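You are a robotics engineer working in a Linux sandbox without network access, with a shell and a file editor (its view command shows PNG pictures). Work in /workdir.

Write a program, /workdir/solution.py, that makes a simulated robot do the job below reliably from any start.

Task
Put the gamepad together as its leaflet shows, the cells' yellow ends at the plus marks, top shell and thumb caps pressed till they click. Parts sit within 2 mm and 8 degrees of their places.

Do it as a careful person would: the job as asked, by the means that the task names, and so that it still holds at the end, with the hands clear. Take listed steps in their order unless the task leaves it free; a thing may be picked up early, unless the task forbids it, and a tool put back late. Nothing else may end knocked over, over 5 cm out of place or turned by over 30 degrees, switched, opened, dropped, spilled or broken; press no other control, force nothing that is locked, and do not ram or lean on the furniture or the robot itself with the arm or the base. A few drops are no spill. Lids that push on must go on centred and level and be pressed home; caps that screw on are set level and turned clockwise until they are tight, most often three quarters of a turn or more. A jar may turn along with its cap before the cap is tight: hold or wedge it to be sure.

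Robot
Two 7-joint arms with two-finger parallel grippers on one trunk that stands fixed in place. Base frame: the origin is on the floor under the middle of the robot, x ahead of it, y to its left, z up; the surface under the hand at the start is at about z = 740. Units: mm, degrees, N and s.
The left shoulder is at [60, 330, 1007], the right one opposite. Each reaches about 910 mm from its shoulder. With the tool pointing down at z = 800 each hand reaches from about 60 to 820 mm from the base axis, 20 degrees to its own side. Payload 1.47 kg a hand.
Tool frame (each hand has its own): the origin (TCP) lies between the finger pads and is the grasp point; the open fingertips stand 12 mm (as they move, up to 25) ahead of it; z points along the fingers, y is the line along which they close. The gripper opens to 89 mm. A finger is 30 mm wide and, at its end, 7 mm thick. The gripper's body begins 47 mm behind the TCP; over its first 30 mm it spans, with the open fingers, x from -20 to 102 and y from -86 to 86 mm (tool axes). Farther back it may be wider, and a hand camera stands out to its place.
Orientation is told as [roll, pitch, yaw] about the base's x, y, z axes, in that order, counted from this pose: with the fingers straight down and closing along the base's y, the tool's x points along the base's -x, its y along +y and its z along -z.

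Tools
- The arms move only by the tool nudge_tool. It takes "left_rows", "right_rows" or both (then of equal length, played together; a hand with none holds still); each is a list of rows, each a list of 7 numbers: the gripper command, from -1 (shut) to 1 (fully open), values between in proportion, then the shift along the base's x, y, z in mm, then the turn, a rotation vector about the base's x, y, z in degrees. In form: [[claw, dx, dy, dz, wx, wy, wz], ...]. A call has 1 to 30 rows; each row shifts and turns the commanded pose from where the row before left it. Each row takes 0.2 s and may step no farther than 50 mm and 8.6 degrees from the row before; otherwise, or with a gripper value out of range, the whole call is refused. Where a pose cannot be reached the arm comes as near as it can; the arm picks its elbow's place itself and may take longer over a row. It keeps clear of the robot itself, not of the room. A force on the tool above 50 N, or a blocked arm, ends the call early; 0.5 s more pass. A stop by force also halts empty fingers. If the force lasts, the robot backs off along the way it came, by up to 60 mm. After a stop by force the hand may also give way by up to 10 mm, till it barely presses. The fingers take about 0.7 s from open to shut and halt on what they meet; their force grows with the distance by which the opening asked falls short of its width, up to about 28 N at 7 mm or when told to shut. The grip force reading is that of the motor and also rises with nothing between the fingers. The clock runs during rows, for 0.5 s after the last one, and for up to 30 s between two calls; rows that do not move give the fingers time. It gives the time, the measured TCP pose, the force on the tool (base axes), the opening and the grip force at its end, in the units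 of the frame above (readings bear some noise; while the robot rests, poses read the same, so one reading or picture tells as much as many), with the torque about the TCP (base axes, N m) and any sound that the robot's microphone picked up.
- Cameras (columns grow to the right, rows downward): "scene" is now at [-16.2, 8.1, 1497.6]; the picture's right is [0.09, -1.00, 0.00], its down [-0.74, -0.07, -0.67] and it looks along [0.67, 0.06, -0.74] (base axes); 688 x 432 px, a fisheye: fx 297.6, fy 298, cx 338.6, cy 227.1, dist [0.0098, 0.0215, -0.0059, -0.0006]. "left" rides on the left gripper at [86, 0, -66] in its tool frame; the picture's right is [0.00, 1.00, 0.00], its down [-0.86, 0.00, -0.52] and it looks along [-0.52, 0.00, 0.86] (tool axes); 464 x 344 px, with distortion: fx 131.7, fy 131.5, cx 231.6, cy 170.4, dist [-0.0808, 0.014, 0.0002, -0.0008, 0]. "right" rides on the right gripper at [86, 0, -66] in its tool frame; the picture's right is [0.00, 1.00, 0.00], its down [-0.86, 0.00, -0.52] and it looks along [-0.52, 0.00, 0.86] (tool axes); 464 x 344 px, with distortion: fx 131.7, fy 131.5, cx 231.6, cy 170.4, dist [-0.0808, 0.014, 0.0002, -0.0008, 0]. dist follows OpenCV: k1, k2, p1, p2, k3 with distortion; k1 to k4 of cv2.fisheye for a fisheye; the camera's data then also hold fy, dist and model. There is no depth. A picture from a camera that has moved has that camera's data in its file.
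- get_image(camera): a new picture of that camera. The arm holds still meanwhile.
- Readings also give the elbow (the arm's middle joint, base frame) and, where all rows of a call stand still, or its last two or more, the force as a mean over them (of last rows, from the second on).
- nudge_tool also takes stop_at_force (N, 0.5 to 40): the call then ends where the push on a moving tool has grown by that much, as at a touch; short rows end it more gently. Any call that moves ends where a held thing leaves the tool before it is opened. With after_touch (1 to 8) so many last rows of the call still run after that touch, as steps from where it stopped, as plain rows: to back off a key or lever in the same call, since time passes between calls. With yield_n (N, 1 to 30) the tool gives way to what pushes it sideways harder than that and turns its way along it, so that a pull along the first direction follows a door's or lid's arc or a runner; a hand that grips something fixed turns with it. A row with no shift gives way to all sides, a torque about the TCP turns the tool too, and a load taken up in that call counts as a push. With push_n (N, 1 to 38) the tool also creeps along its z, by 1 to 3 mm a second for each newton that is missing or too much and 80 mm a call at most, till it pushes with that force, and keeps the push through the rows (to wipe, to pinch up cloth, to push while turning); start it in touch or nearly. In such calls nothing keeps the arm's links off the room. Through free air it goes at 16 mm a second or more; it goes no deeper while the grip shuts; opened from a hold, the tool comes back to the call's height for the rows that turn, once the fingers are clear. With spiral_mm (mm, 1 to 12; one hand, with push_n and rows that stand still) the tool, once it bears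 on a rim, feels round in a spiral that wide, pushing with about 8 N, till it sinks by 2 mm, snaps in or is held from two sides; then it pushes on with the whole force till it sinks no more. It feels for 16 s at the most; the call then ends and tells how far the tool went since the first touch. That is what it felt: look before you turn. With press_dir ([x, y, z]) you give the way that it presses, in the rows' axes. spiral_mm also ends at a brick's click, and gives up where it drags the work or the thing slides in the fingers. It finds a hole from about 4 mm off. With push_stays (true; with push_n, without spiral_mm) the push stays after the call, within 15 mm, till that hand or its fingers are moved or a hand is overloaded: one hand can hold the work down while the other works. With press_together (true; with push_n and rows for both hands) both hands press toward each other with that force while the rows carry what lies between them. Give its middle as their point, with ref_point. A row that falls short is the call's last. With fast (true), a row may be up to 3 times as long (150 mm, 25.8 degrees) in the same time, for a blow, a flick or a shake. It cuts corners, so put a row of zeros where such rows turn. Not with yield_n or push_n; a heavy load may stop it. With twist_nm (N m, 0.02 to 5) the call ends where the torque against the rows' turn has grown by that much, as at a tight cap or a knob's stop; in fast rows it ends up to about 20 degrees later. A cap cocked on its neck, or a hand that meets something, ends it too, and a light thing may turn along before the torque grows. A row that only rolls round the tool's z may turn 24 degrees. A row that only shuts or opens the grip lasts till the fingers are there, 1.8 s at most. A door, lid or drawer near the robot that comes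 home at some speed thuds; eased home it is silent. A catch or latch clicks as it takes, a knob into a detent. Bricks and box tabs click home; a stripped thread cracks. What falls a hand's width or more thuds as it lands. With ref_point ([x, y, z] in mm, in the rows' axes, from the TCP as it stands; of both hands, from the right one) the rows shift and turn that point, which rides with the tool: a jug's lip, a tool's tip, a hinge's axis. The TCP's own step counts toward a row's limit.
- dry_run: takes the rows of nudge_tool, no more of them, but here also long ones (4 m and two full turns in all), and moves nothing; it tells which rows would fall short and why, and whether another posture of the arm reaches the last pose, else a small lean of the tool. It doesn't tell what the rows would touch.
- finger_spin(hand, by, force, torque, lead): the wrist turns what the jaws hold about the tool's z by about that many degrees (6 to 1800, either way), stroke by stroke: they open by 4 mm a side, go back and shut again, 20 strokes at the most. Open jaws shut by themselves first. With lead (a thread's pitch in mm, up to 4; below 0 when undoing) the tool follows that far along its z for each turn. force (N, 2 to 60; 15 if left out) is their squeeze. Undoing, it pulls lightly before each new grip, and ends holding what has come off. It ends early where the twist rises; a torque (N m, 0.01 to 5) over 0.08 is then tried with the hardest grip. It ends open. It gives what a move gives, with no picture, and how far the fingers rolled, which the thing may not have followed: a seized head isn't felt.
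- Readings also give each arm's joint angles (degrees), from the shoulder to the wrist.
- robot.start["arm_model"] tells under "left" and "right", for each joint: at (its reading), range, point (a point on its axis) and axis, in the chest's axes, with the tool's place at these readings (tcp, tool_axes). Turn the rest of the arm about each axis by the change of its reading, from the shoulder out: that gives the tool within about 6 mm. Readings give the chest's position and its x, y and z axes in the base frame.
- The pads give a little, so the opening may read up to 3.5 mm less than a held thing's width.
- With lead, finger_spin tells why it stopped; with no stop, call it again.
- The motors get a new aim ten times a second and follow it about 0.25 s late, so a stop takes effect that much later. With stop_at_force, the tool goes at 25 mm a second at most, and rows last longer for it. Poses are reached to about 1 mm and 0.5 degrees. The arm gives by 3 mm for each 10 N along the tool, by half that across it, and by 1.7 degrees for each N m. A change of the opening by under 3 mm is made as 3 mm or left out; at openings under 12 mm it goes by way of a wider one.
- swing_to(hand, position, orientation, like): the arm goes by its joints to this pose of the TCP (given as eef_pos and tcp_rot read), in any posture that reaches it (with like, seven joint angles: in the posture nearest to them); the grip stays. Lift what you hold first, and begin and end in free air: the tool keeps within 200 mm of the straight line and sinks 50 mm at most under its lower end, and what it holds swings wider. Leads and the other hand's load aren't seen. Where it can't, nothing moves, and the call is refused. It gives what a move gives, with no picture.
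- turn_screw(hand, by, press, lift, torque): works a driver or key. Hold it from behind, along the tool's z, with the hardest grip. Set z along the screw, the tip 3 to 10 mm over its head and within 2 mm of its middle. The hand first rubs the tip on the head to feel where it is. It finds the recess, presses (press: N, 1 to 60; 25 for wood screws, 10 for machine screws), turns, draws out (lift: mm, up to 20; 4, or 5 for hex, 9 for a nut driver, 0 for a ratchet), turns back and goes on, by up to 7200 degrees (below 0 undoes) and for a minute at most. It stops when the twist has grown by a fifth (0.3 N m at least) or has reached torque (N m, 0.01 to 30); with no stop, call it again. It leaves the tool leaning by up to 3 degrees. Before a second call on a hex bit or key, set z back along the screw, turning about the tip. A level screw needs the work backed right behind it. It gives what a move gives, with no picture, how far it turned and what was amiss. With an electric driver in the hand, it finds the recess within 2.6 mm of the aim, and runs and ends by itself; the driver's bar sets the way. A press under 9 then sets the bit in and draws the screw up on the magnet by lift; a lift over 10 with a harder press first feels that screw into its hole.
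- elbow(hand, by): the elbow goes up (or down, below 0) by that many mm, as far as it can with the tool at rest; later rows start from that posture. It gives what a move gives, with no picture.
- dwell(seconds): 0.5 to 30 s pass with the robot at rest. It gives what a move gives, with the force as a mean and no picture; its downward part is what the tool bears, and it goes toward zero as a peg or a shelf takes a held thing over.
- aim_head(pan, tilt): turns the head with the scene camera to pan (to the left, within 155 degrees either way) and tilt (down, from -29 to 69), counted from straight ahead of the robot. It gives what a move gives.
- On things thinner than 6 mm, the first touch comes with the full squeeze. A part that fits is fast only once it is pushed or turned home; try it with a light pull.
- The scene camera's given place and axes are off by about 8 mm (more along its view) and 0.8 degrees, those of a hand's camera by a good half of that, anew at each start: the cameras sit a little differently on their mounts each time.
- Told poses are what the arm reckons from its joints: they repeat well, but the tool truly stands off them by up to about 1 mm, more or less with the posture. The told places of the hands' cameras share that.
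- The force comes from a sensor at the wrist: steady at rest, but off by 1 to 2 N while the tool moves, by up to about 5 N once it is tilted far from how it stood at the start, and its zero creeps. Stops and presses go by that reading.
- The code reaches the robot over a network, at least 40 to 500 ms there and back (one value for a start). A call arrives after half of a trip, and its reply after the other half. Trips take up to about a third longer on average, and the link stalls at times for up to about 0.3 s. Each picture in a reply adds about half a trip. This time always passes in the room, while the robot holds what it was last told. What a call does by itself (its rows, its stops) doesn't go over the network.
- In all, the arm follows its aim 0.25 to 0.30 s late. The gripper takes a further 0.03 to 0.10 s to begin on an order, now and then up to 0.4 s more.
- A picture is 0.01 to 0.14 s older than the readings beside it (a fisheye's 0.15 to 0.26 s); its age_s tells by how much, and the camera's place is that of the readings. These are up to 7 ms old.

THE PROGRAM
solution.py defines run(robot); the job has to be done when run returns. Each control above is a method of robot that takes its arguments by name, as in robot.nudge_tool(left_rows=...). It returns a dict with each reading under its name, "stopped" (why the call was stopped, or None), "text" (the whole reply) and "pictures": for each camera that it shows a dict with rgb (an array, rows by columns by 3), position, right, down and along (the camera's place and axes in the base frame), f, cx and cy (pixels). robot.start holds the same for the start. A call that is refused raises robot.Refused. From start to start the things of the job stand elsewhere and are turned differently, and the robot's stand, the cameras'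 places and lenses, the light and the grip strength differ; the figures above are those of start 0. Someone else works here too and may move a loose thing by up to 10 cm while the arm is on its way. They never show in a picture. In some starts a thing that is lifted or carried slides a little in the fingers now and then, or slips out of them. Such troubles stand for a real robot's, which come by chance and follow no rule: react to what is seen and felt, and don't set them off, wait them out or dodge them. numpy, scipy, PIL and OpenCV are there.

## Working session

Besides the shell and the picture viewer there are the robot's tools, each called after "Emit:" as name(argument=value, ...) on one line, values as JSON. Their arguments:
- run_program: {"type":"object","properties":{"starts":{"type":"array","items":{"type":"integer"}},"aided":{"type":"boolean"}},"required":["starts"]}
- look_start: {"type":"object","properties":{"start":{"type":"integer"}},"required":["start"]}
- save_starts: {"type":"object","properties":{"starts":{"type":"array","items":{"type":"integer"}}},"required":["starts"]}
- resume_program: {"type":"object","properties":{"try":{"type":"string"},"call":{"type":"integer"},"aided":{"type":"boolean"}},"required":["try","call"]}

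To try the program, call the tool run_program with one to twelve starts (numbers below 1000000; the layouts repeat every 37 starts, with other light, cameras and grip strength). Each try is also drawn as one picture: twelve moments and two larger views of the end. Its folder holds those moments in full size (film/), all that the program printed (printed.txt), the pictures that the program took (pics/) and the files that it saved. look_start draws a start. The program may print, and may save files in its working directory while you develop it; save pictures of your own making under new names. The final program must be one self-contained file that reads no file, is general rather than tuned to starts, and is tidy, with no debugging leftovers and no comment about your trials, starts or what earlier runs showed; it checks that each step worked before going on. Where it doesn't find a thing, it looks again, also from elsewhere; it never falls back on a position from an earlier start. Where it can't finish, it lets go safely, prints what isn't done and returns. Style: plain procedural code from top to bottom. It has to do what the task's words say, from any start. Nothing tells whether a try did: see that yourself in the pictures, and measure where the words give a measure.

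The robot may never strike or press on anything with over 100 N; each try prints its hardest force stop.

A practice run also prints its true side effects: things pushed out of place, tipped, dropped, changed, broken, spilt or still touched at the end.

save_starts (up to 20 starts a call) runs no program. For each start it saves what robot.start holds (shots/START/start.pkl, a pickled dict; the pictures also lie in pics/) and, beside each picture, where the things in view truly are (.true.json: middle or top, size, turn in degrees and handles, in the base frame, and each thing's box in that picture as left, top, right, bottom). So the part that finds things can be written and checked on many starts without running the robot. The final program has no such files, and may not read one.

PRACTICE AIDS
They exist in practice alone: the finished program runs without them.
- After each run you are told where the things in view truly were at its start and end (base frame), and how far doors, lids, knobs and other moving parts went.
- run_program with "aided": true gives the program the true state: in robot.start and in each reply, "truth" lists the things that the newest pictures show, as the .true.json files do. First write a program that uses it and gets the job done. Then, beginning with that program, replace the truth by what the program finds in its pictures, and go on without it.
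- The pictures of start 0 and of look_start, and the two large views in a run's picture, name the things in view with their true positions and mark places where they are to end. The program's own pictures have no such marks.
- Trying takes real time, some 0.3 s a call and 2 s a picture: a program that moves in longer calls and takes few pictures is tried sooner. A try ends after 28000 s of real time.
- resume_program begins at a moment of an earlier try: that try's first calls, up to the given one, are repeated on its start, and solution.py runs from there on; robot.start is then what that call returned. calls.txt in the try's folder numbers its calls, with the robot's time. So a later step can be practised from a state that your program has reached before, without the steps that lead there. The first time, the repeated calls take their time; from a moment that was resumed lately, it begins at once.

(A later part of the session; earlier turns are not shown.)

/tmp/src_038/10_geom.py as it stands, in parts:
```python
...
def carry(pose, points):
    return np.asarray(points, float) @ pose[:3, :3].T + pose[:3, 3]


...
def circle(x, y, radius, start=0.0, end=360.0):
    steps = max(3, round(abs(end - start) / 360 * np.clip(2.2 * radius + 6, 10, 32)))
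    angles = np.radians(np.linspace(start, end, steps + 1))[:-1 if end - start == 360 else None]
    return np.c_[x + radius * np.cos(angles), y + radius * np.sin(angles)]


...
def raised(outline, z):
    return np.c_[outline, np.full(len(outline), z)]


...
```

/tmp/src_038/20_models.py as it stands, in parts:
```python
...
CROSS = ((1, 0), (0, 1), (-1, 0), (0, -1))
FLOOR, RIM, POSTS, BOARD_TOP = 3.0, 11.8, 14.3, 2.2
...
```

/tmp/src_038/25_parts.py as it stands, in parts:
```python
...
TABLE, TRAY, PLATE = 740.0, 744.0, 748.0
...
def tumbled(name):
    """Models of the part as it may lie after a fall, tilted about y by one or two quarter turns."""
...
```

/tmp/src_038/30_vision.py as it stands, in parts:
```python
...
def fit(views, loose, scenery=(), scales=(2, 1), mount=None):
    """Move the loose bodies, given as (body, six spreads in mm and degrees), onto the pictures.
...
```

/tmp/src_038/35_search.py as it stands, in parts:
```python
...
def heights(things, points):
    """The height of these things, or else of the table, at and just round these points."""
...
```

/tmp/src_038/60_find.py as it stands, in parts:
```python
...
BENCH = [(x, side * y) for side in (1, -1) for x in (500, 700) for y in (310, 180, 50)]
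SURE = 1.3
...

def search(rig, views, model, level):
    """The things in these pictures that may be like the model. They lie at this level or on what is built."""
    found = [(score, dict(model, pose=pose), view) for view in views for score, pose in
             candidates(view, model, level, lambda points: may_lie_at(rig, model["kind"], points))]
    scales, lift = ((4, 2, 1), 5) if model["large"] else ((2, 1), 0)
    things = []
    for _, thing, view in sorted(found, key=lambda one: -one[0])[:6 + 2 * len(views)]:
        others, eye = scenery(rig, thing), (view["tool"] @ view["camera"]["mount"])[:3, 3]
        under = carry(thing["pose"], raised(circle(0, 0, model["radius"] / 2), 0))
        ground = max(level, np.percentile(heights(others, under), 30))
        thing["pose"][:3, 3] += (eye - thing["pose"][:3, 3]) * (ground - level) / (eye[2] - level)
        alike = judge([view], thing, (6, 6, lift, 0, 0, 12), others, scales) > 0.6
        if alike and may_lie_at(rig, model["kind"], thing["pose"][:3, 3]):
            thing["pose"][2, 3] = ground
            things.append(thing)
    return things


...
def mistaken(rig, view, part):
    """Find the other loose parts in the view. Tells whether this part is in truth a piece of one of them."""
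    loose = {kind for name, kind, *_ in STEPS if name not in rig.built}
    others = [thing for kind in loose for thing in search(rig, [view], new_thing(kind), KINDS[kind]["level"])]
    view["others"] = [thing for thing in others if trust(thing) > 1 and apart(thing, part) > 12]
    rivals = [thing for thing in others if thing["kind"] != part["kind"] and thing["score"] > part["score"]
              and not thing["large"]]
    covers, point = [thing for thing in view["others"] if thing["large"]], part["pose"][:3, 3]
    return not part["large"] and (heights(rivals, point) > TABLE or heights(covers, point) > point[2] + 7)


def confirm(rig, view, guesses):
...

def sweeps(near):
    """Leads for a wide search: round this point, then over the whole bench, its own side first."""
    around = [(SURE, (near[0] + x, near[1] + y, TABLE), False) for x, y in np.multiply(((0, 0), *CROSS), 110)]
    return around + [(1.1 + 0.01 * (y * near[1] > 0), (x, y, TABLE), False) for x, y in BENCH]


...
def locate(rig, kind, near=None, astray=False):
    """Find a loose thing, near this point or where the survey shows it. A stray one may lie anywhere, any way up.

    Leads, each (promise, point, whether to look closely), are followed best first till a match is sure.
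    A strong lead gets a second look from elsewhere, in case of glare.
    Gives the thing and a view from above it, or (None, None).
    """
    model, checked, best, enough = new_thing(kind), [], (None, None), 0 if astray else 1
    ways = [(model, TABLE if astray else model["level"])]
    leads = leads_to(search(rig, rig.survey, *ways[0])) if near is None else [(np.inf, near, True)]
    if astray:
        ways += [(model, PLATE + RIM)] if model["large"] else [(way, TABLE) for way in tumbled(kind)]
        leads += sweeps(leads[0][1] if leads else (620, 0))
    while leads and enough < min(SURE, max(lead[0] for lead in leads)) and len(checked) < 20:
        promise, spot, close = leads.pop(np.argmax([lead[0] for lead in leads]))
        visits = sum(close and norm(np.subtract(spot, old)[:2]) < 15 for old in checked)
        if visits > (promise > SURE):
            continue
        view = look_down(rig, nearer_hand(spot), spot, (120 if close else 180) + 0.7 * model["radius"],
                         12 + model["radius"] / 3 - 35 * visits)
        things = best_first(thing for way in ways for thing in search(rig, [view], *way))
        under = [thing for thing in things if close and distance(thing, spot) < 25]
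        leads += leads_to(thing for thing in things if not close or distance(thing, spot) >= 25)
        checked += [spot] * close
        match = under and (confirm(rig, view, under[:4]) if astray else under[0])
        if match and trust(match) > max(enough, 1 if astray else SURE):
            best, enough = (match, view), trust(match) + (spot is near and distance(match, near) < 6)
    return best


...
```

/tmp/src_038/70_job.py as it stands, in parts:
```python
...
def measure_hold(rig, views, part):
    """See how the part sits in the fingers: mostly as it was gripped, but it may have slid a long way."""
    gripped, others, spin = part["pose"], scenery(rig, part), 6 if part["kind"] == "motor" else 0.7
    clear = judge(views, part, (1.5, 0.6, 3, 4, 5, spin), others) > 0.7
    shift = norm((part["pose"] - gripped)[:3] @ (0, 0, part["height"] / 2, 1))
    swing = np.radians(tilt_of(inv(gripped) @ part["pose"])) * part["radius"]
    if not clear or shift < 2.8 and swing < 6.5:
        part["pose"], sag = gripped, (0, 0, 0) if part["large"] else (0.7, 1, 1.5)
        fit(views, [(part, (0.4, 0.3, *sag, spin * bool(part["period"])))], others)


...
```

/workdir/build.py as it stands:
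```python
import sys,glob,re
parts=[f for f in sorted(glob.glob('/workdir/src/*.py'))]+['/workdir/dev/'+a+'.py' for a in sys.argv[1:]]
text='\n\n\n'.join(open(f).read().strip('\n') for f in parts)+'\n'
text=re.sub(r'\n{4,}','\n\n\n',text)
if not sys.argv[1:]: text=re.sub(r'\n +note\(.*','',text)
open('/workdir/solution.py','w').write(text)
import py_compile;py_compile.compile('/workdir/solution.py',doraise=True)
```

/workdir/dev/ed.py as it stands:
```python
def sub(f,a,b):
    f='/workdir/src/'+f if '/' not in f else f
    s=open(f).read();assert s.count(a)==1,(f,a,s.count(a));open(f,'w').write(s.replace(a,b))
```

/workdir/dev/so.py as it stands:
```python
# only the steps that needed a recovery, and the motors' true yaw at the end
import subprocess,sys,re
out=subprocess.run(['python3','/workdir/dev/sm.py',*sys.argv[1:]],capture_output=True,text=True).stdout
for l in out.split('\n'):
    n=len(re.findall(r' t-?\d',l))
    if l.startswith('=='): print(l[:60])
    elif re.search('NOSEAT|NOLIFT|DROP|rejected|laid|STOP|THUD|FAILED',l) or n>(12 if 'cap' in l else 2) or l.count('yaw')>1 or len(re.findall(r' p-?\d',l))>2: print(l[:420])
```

```bash
cd /workdir/dev && export OMP_NUM_THREADS=1 && sed -i "s/^PR=.*/PR={'flat':(0.4,0.3,0,0,0,0.7),'flaty':(0.4,0.1,0,0,0,0.7),'flat0':(0.4,0,0,0,0,0.7),'none':None}/" th3.py && time python3 th3.py 'board,top shell' 034 035 036 038 2>&1 | tail -20
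```

```text
board     nofollow  27 part [-0.63  0.07  0.4   0.26 -0.37] [0.56 0.51 0.54 0.4  1.12] aim [-0.38 -0.08  0.04] [0.62 0.57 0.4 ]
board     flat      27 part [-0.41  0.19  0.39  0.16 -0.37] [0.5  0.54 0.55 0.35 1.1 ] aim [-0.21  0.33  0.26] [0.5  0.51 0.43]
board     flaty     27 part [-0.4   0.16  0.39  0.13 -0.36] [0.5  0.53 0.55 0.34 1.1 ] aim [-0.2   0.3   0.23] [0.5  0.51 0.43]
board     flat0     27 part [-0.39  0.07  0.39  0.04 -0.36] [0.5  0.51 0.55 0.37 1.09] aim [-0.18  0.22  0.14] [0.5  0.53 0.46]
board     none      27 part [-0.63  0.07  0.4   0.26 -0.37] [0.56 0.51 0.54 0.4  1.12] aim [-0.43  0.21  0.36] [0.53 0.53 0.46]
top shell nofollow  27 part [ 0.06  0.03  0.06 -0.19  0.03] [0.86 0.63 0.71 0.43 0.6 ] aim [-0.01  0.02 -0.04] [0.8  0.51 0.57]
top shell flat      27 part [ 0.06 -0.09  0.06 -0.02  0.04] [0.82 0.79 0.66 0.43 0.56] aim [ 0.15 -0.03  0.15] [0.62 0.66 0.57]
top shell flaty     27 part [ 0.04 -0.01  0.05  0.03  0.04] [0.82 0.68 0.67 0.42 0.57] aim [0.13 0.05 0.2 ] [0.62 0.6  0.53]
top shell flat0     27 part [0.   0.04 0.05 0.05 0.04] [0.82 0.63 0.68 0.5  0.57] aim [0.1  0.09 0.22] [0.62 0.62 0.54]
top shell none      27 part [ 0.06  0.03  0.06 -0.19  0.03] [0.86 0.63 0.71 0.43 0.6 ] aim [ 0.15  0.09 -0.02] [0.69 0.62 0.61]
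real	0m35.764s
user	0m34.693s
sys	0m0.270s
```

```bash
cd /workdir && python3 dev/so.py 036 038 | cut -c1-300
```

```text
== 036_start34 The gamepad is together. [('660.2', '943')]
 left stick c169: NOLIFT s1.9 s1.93 t-0.6 p-0.4
== 036_start35 The gamepad is together. [('602.7', '853')]
 right stick c191: s0.82 s0.81 s1.75 NOLIFT s2.03 s1.87 t-0.6 p0.2
== 036_start36 The gamepad is together. [('823.5', '1170')]
 top shell c269: t2.3 p2.3 p2.0 p1.9 p1.8 p2.1 NOTE fetch [597.4 30.2 781.8 | 0.0 0.0 -89.1] 59 59 NOTE rejected s1.83 s1.83 t1.2 p1.6 SNAP p0.6
== 036_start37 The gamepad is together. [('673.0', '965')]
== 036_start38 The gamepad is together. [('682.1', '935')]
 left motor c70: t3.5 NOTE yaw -7.6 NOTE yaw 0.2 p-0.5
 left cap c299: t5.9 t5.8 t5.8 t5.8 t5.7 t5.9 t5.6 t5.7 t5.9 t5.4 t5.7 t5.7 t0.3 p0.5 SNAP p-1.2
== 036_start39 The gamepad is together. [('714.1', '930')]
== 036_start40 The gamepad is together. [('666.1', '930')]
== 036_start44 The gamepad is together. [('832.1', '1212')]
 top shell c275: t8.0 t7.2 t7.6 t6.8 t8.9 t8.3 t7.0 t7.5 t9.2 t7.2 t7.0 t7.3 t6.8 t9.4 t7.6 t7.2 t7.1 t9.3 NOSEAT s1.53 s1.53 t0.8 p2.1 SNAP p0.8
== 036_start47 The gamepad is together. [('620.0', '894')]
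 speaker c51: t9.7 t9.5 t9.7 t6.9 p0.5
 right cap c337: s2.07 t6.3 t6.3 t6.2 t6.2 t6.2 t6.2 t6.2 t6.1 t6.2 t6.4 t6.2 t6.4 t0.5 p0.6 SNAP p-0.2
== 038_start110 The gamepad is together. [('658.2', '1012')]
== 038_start111 The gamepad is together. [('1164.3', '1896')
 right motor c89: s1.82 NOLIFT s0.87 s0.95 s0.72 s0.63 s0.73 s1.13 s0.93 s1.09 s0.85 s0.84 s1.63 s1.22 s0.87 s1.09 s1.13 s0.84 s1.68 NOTE fetch [574.5 23.3 778.8 | -41.1 -1.3 134.3] 15 39 NOTE laid 1 [568. -1. 741.] s0.69 s1.05 s0.8 s1.1 s0.9 s1.32 snone s0.82 s0.98 s0.67 snone s1.09 s0.92 s1.23 s0.
== 038_start112 The gamepad is together. [('614.0', '1001')]
 left motor c70: t4.3 NOTE yaw -9.9 NOTE yaw 2.1 p-0.9
== 038_start113 The gamepad is together. [('743.8', '1210')]
 top shell c277: t1.8 p2.3 p2.1 p2.1 p2.4 p2.1 NOTE fetch [547.3 -20.3 781.8 | 0.0 0.0 -89.1] 59 59 NOTE rejected s1.55 s1.55 t1.0 p1.6 SNAP p0.4
== 038_start114 The gamepad is together. [('670.7', '1052')]
 speaker c51: t8.5 t8.3 t8.6 t8.4 t8.4 t8.5 t8.4 t5.7 p0.1
== 038_start115 The gamepad is together. [('658.7', '1073')]
 top shell c275: t4.4 t4.2 t3.0 p1.5 SNAP p0.2
== 038_start116 The gamepad is together. [('659.5', '1067')]
== 038_start117 The gamepad is together. [('648.2', '1074')]
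 top shell c269: t9.1 t9.9 t9.2 t7.8 t9.2 t6.5 t6.7 t6.5 t8.1 t5.3 t2.8 p1.8 SNAP p0.6
== 038_start118 The gamepad is together. [('751.8', '1228')]
 left motor c70: t2.5 NOTE yaw -4.1 NOTE yaw -0.2 p-0.7
 top shell c277: t8.3 t7.7 t8.1 t7.6 t7.1 t7.5 t8.5 t7.4 t7.6 t7.2 t7.0 t7.9 t7.1 t7.8 t7.0 t7.3 t7.3 t8.1 NOSEAT s1.53 s1.53 t1.9 p1.6 SNAP p0.6
== 038_start119 The gamepad is together. [('894.6', '1449')]
 left motor c72: t3.0 NOTE yaw 6.6 NOTE yaw -1.0 p-0.7
== 038_start120 The gamepad is together. [('671.6', '1000')]
 right motor c89: s1.75 t2.9 NOTE yaw -3.8 NOTE yaw 1.3 p-0.7
== 038_start121 The gamepad is together. [('719.8', '1135')]
 left motor c70: s1.89 NOLIFT s1.84 NOLIFT s2.0 s0.73 s0.71 s0.63 s0.62 s0.98 NOTE fetch [614.8 225.7 767.8 | 0.0 0.0 -165.7] 20 20 NOTE laid 0 [381. 30. 740.] s1.72 s0.96 s0.65 s0.81 s0.75 s1.53 t2.8 NOTE yaw 1.4 p-0.6
 top shell c303: t1.2 p1.9 p1.8 SNAP p0.7
```

```bash
cd /workdir && python3 - <<'E'
exec(open('dev/ed.py').read())
sub('60_find.py','''def search(rig, views, model, level):''','''def ground_under(things, part):
    """The height of what the part's middle would rest on."""
    middle = carry(part["pose"], (0, 0, part["height"] / 2))
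    return np.percentile(heights(things, raised(circle(*middle[:2], part["radius"] / 2), 0)), 30)


def search(rig, views, model, level):''')
sub('60_find.py','''        under = carry(thing["pose"], raised(circle(0, 0, model["radius"] / 2), 0))
        ground = max(level, np.percentile(heights(others, under), 30))
''','''        ground = max(level, ground_under(others, thing))
''')
sub('60_find.py','''    """Find the other loose parts in the view. Tells whether this part is in truth a piece of one of them."""''',
'''    """Find the other loose parts in the view. Tells whether this part is in truth a piece of something else."""''')
sub('60_find.py','''    covers, point = [thing for thing in view["others"] if thing["large"]], part["pose"][:3, 3]
    return not part["large"] and (heights(rivals, point) > TABLE or heights(covers, point) > point[2] + 7)
''','''    covers, point = [thing for thing in view["others"] if thing["large"]], part["pose"][:3, 3]
    sunk = ground_under(rig.built.values(), part) > point[2] + 5
    return not part["large"] and (sunk or heights(rivals, point) > TABLE or heights(covers, point) > point[2] + 7)
''')
sub('60_find.py','''def sweeps(near):
    """Leads for a wide search: round this point, then over the whole bench, its own side first."""
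    around = [(SURE, (near[0] + x, near[1] + y, TABLE), False) for x, y in np.multiply(((0, 0), *CROSS), 110)]
    return around + [(1.1 + 0.01 * (y * near[1] > 0), (x, y, TABLE), False) for x, y in BENCH]
''','''def sweeps(near, widely):
    """Leads round this point and, for a wide search, over the whole bench, its own side first."""
    around = [(SURE, (near[0] + x, near[1] + y, TABLE), False) for x, y in np.multiply(((0, 0), *CROSS), 110)]
    return around + [(1.1 + 0.01 * (y * near[1] > 0), (x, y, TABLE), False) for x, y in BENCH if widely]
''')
sub('60_find.py','''    if astray:
        ways += [(model, PLATE + RIM)] if model["large"] else [(way, TABLE) for way in tumbled(kind)]
        leads += sweeps(leads[0][1] if leads else (620, 0))
''','''    leads += sweeps(leads[0][1] if leads else (620, 0), astray)
    if astray:
        ways += [(model, PLATE + RIM)] if model["large"] else [(way, TABLE) for way in tumbled(kind)]
''')
sub('70_job.py','''        part["pose"], sag = gripped, (0, 0, 0) if part["large"] else (0.7, 1, 1.5)
        fit(views, [(part, (0.4, 0.3, *sag, spin * bool(part["period"])))], others)''','''        part["pose"], sag = gripped, (0.1, 0, 0, 0) if part["large"] else (0.3, 0.7, 1, 1.5)
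        fit(views, [(part, (0.4, *sag, spin * bool(part["period"])))], others)''')
E
grep -n "CROSS" src/*.py | head; grep -n "CONFIRM" runs/038_start111/log.txt | head -20; grep -n -B2 -A6 "NOTE fetch" runs/038_start111/log.txt | cut -c1-220 | head -40
```

```text
src/20_models.py:13:CROSS = ((1, 0), (0, 1), (-1, 0), (0, -1))
src/20_models.py:64:        for x, y in CROSS:
src/20_models.py:110:    for (x, y), colour in zip(CROSS, ((1.0, 0.5, 0.2), TEAL, YELLOW, (0.3, 0.48, 0.8))):
src/20_models.py:126:    holes += [circle(48.95 + 8.55 * x, 23.45 + 8.55 * y, 4.9) for x, y in CROSS]
src/60_find.py:84:    around = [(SURE, (near[0] + x, near[1] + y, TABLE), False) for x, y in np.multiply(((0, 0), *CROSS), 110)]
86:   CONFIRM f16 ok q1 568 7 749 149/41 1.6 1.3 0.7
107:   CONFIRM f20 ok q1 572 7 752 -78/17 1.2 0.8 0.7
115:   CONFIRM f24 ok q1 502 -59 746 -4/7 1.3
135:   CONFIRM f26 no q1 578 2 743 -78/23 1.5 1.3 1.2
144:   CONFIRM f28 ok q1 491 -36 762 -11/1 1.1
164:   CONFIRM f30 ok q1 578 -148 747 -10/27 1.3 1.1 0.7
171:   CONFIRM f32 no q1 500 -38 748 -2/19 1.0
185:   CONFIRM f34 no q1 579 1 742 -73/21 1.7 1.4 1.4
205:   CONFIRM f36 ok q0 619 151 754 -78/3 2.0 1.3q1 1.2
295:   CONFIRM f60 no q0 725 -36 767 45/20 0.9 0.8
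331:   CONFIRM f62 ok q0 627 -234 757 -93/1 1.8 1.3 1.2
367:   CONFIRM f72 no q0 725 -36 763 56/29 1.1 1.1 1.0
380:   CONFIRM f76 no q0 728 -33 766 -49/20 1.0 0.9 0.9
412:   CONFIRM f79 ok q0 625 -288 757 -93/1 1.9 1.4 1.3
85-   RIVALS False [('motor', 521.0, 92.0), ('motor', 523.0, 94.0), ('motor', 522.0, 92.0), ('cell', 555.0, 117.0), ('cell', 514.0, 116.0)]
86-   CONFIRM f16 ok q1 568 7 749 149/41 1.6 1.3 0.7
87:   NOTE fetch [574.5 23.3 778.8 | -41.1 -1.3 134.3] 15 39
88-  c109 [574.1 23.3 779.3 | -41.1 -1.3 134.4] F[0.1, 0.0, 0.2] w52.5 {'stop_at_force': 4} 
89-  c110 [574.0 23.3 779.3 | -41.1 -1.3 134.4] F[0.1, 0.1, 0.3] w0.0  
90-  c111 [574.0 23.4 779.3 | -41.1 -1.3 134.4] F[0.0, 0.0, 0.3] w3.8  
91-   NOTE laid 1 [568.  -1. 741.]
92-   SEARCH motor [115] [537.5 -53.3 760.4 | 0.0 0.0 1.9] 1 0.69
93-   SEARCH motor q1 [115] [505.9 -28.2 748.3 | 0.0 0.0 71.8] 3 1.05
```

```bash
cd /workdir && sed -n 60,225p runs/038_start111/log.txt | grep -v "fit0\|JUDGE" | cut -c1-170
```

```text
   SEARCH motor [101] [521.1 101.0 740.0 | 0.0 0.0 -115.1] 7 0.95
   SEARCH motor q1 [101] [549.3 97.2 740.0 | 0.0 0.0 -3.3] 2 0.72
   SEARCH motor q1 [101] [513.3 103.2 740.0 | 0.0 0.0 -9.1] 3 0.63
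   SEARCH motor q1 [101] [514.0 105.7 740.0 | 0.0 0.0 -29.9] 2 0.73
   SEARCH motor [103] [555.9 101.5 740.0 | 0.0 0.0 -83.0] 8 1.13
   SEARCH motor q1 [103] [549.7 98.0 740.0 | 0.0 0.0 -4.5] 4 0.93
   SEARCH motor q1 [103] [617.0 151.1 740.0 | 0.0 0.0 15.1] 2 1.09
   SEARCH motor q1 [103] [549.5 100.1 740.0 | 0.0 0.0 24.4] 3 0.85
   SEARCH motor q1 [103] [617.4 152.3 740.0 | 0.0 0.0 11.2] 3 0.84
   SEARCH motor q1 [103] [578.1 12.5 748.3 | 0.0 0.0 -170.4] 5 1.63
   TRUE 105 [504, -12, 761] yaw -90.0 tilt 0 z [751.0, 771.0]
   SEARCH motor [105] [517.9 95.4 740.0 | 0.0 0.0 -99.0] 8 1.22
   SEARCH motor q1 [105] [508.1 102.0 740.0 | 0.0 0.0 -46.5] 4 0.87
   SEARCH motor q1 [105] [509.9 100.6 740.0 | 0.0 0.0 -8.6] 2 1.09
   SEARCH motor q1 [105] [509.8 102.2 740.0 | 0.0 0.0 -2.9] 2 1.13
   SEARCH motor q1 [105] [509.2 -40.9 748.3 | 0.0 0.0 -23.6] 4 0.84
   SEARCH motor q1 [105] [497.7 -38.8 748.3 | 0.0 0.0 -159.3] 7 1.68
   RIVALS False [('motor', 521.0, 92.0), ('motor', 523.0, 94.0), ('motor', 522.0, 92.0), ('cell', 555.0, 117.0), ('cell', 514.0, 116.0)]
   CONFIRM f16 ok q1 568 7 749 149/41 1.6 1.3 0.7
   NOTE fetch [574.5 23.3 778.8 | -41.1 -1.3 134.3] 15 39
  c109 [574.1 23.3 779.3 | -41.1 -1.3 134.4] F[0.1, 0.0, 0.2] w52.5 {'stop_at_force': 4} 
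  c110 [574.0 23.3 779.3 | -41.1 -1.3 134.4] F[0.1, 0.1, 0.3] w0.0  
  c111 [574.0 23.4 779.3 | -41.1 -1.3 134.4] F[0.0, 0.0, 0.3] w3.8  
   NOTE laid 1 [568.  -1. 741.]
   SEARCH motor [115] [537.5 -53.3 760.4 | 0.0 0.0 1.9] 1 0.69
   SEARCH motor q1 [115] [505.9 -28.2 748.3 | 0.0 0.0 71.8] 3 1.05
   SEARCH motor q1 [115] [516.1 -60.4 748.3 | 0.0 0.0 4.1] 3 0.8
   SEARCH motor q1 [115] [516.1 -60.2 748.3 | 0.0 0.0 3.5] 7 1.1
   SEARCH motor q1 [115] [506.3 -36.9 748.3 | 0.0 0.0 -35.8] 2 0.9
   SEARCH motor q1 [115] [508.0 -63.5 748.3 | 0.0 0.0 -88.2] 8 1.32
   RIVALS False []
   CONFIRM f20 ok q1 572 7 752 -78/17 1.2 0.8 0.7
   SEARCH motor [119] none
   SEARCH motor q1 [119] [567.5 -132.0 748.3 | 0.0 0.0 129.6] 1 0.82
   SEARCH motor q1 [119] [564.2 -134.1 748.3 | 0.0 0.0 110.9] 2 0.98
   SEARCH motor q1 [119] [496.0 -40.1 748.3 | 0.0 0.0 -2.0] 2 0.67
   RIVALS False []
   CONFIRM f24 ok q1 502 -59 746 -4/7 1.3
   SEARCH motor [123] none
   SEARCH motor q1 [123] [746.6 -36.6 740.0 | 0.0 0.0 173.5] 3 1.09
   SEARCH motor q1 [123] [745.9 -37.1 740.0 | 0.0 0.0 167.3] 3 0.92
   SEARCH motor q1 [123] [514.0 -61.0 748.3 | 0.0 0.0 -3.1] 5 1.23
   SEARCH motor q1 [123] [534.8 -63.9 760.4 | 0.0 0.0 97.3] 1 0.89
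   SEARCH motor q1 [123] [578.1 6.2 748.3 | 0.0 0.0 -73.5] 7 1.39
   SEARCH motor [126] [517.0 98.3 740.0 | 0.0 0.0 -92.7] 7 1.2
   SEARCH motor q1 [126] [509.6 96.8 740.0 | 0.0 0.0 0.2] 1 0.71
   SEARCH motor q1 [126] [511.4 102.5 740.0 | 0.0 0.0 -28.9] 3 0.88
   SEARCH motor q1 [126] [510.0 102.2 740.0 | 0.0 0.0 -4.2] 1 1.01
   SEARCH motor q1 [126] [509.1 103.4 740.0 | 0.0 0.0 -18.8] 2 0.8
   SEARCH motor q1 [126] [574.5 9.6 748.3 | 0.0 0.0 176.0] 3 1.37
   RIVALS True [('motor', 519.0, 96.0), ('motor', 522.0, 95.0), ('motor', 522.0, 90.0), ('motor', 524.0, 96.0), ('cell', 515.0, 116.0), ('cell', 555.0, 118.0)]
   CONFIRM f26 no q1 578 2 743 -78/23 1.5 1.3 1.2
   SEARCH motor [131] none
   SEARCH motor q1 [131] [562.6 4.0 748.3 | 0.0 0.0 -93.0] 2 0.71
   SEARCH motor q1 [131] [486.8 3.6 748.3 | 0.0 0.0 -92.7] 1 0.63
   SEARCH motor q1 [131] [562.6 4.1 748.3 | 0.0 0.0 -90.4] 1 0.76
   SEARCH motor q1 [131] [490.3 -35.6 748.3 | 0.0 0.0 -16.6] 4 0.76
   RIVALS False []
   CONFIRM f28 ok q1 491 -36 762 -11/1 1.1
   SEARCH motor [135] [506.2 -35.6 748.3 | 0.0 0.0 -167.0] 2 0.82
   SEARCH motor q1 [135] [519.3 -68.7 748.3 | 0.0 0.0 12.2] 4 1.12
   SEARCH motor q1 [135] [506.7 -28.7 748.3 | 0.0 0.0 75.9] 4 0.77
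   SEARCH motor q1 [135] [519.2 -59.7 748.3 | 0.0 0.0 4.2] 5 1.13
   SEARCH motor q1 [135] [507.8 -38.5 748.3 | 0.0 0.0 -17.4] 5 1.58
   SEARCH motor q1 [135] [577.8 10.3 748.3 | 0.0 0.0 172.9] 7 2.0
   SEARCH motor [137] none
   SEARCH motor q1 [137] [702.6 -86.7 740.0 | 0.0 0.0 -159.6] 3 0.86
   SEARCH motor q1 [137] [515.7 -66.0 748.3 | 0.0 0.0 -9.7] 1 0.85
   SEARCH motor q1 [137] [505.6 -104.9 748.3 | 0.0 0.0 -96.9] 3 0.9
   SEARCH motor q1 [137] [505.7 -103.7 748.3 | 0.0 0.0 -104.0] 4 1.11
   SEARCH motor q1 [137] [497.7 -100.1 748.3 | 0.0 0.0 176.1] 6 1.21
   RIVALS False [('top shell', 688.0, -73.0), ('stick module', 627.0, -235.0), ('menu strip', 563.0, -259.0)]
   CONFIRM f30 ok q1 578 -148 747 -10/27 1.3 1.1 0.7
   SEARCH motor [141] none
   SEARCH motor q1 [141] [553.2 -139.6 748.3 | 0.0 0.0 -98.9] 1 0.61
   SEARCH motor q1 [141] [563.7 -134.4 748.3 | 0.0 0.0 109.6] 2 0.79
   SEARCH motor q1 [141] [484.0 -201.9 740.0 | 0.0 0.0 -166.7] 3 1.07
   CONFIRM f32 no q1 500 -38 748 -2/19 1.0
   SEARCH motor [146] [555.4 98.9 740.0 | 0.0 0.0 -98.2] 8 1.22
   SEARCH motor q1 [146] [512.3 102.6 740.0 | 0.0 0.0 -77.4] 2 0.66
   SEARCH motor q1 [146] [510.9 102.5 740.0 | 0.0 0.0 -23.1] 2 1.01
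   SEARCH motor q1 [146] [509.5 102.7 740.0 | 0.0 0.0 -15.3] 1 0.92
   SEARCH motor q1 [146] [508.9 104.2 740.0 | 0.0 0.0 -27.0] 1 0.86
   SEARCH motor q1 [146] [575.0 9.5 748.3 | 0.0 0.0 176.1] 5 1.43
   RIVALS True [('motor', 519.0, 96.0), ('motor', 524.0, 95.0), ('motor', 556.0, 97.0), ('motor', 522.0, 95.0), ('cell', 515.0, 116.0), ('cell', 555.0, 117.0)]
   CONFIRM f34 no q1 579 1 742 -73/21 1.7 1.4 1.4
   SEARCH motor [150] [620.6 151.8 740.0 | 0.0 0.0 -69.8] 8 2.04
   SEARCH motor q1 [150] [630.5 163.7 740.0 | 0.0 0.0 -140.6] 2 0.67
   SEARCH motor q1 [150] [632.1 160.5 740.0 | 0.0 0.0 -148.0] 2 1.0
   SEARCH motor q1 [150] [509.7 100.8 740.0 | 0.0 0.0 17.3] 3 0.74
   SEARCH motor q1 [150] [634.8 161.0 740.0 | 0.0 0.0 -152.6] 1 0.9
   SEARCH motor q1 [150] [676.6 172.8 740.0 | 0.0 0.0 -2.2] 3 0.97
   SEARCH motor [152] [619.2 151.1 740.0 | 0.0 0.0 -77.5] 5 1.83
   SEARCH motor q1 [152] [513.7 91.8 740.0 | 0.0 0.0 40.3] 1 0.73
   SEARCH motor q1 [152] [614.4 151.4 740.0 | 0.0 0.0 16.2] 2 0.69
   SEARCH motor q1 [152] [677.8 174.6 740.0 | 0.0 0.0 -4.2] 2 1.01
   RIVALS False [('board', 721.0, 118.0), ('cell', 555.0, 117.0)]
   CONFIRM f36 ok q0 619 151 754 -78/3 2.0 1.3q1 1.2
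  c157 [620.0 150.2 794.0 | -0.2 -0.0 98.5] F[-0.2, 0.0, 0.0] w31.1 {'stop_at_force': 5} 
  c158 [619.5 150.6 775.8 | -0.2 0.1 98.5] F[-0.2, 0.0, 0.0] w31.1 {'stop_at_force': 5} 
  c159 [619.5 150.5 775.6 | 0.3 0.0 98.5] F[-0.2, 0.1, 0.2] w19.6  
  c164 [503.7 -127.1 785.5 | 0.4 -0.0 86.5] F[-0.3, 0.1, -0.2] w19.6 {'stop_at_force': 3} 
   TOUCH [-0.7 -0.2] 2.9 3.3
  c165 [503.7 -127.2 785.6 | 0.4 -0.0 86.5] F[-0.1, 0.1, 0.1] w24.5  
   NOTE yaw 2.9
  c170 [504.9 -127.1 794.7 | 0.1 -0.0 89.9] F[-0.1, 0.0, 0.7] w0.0 {'stop_at_force': 3} stopped in row 14 (left hand): touch
   PROBE -0.9
STEP left cell call 171 t 494.4 real 879
   SEARCH cell [6, 8, 10, 13, 15, 17] [514.9 115.3 744.0 | 0.0 0.0 -87.7] 8 1.82
   SEARCH cell [173] [514.8 116.0 744.0 | 0.0 0.0 -87.9] 4 1.81
```

```bash
cd /workdir && python3 build.py hooks && cp -r src /tmp/src_039
```

```text
(no output)
```

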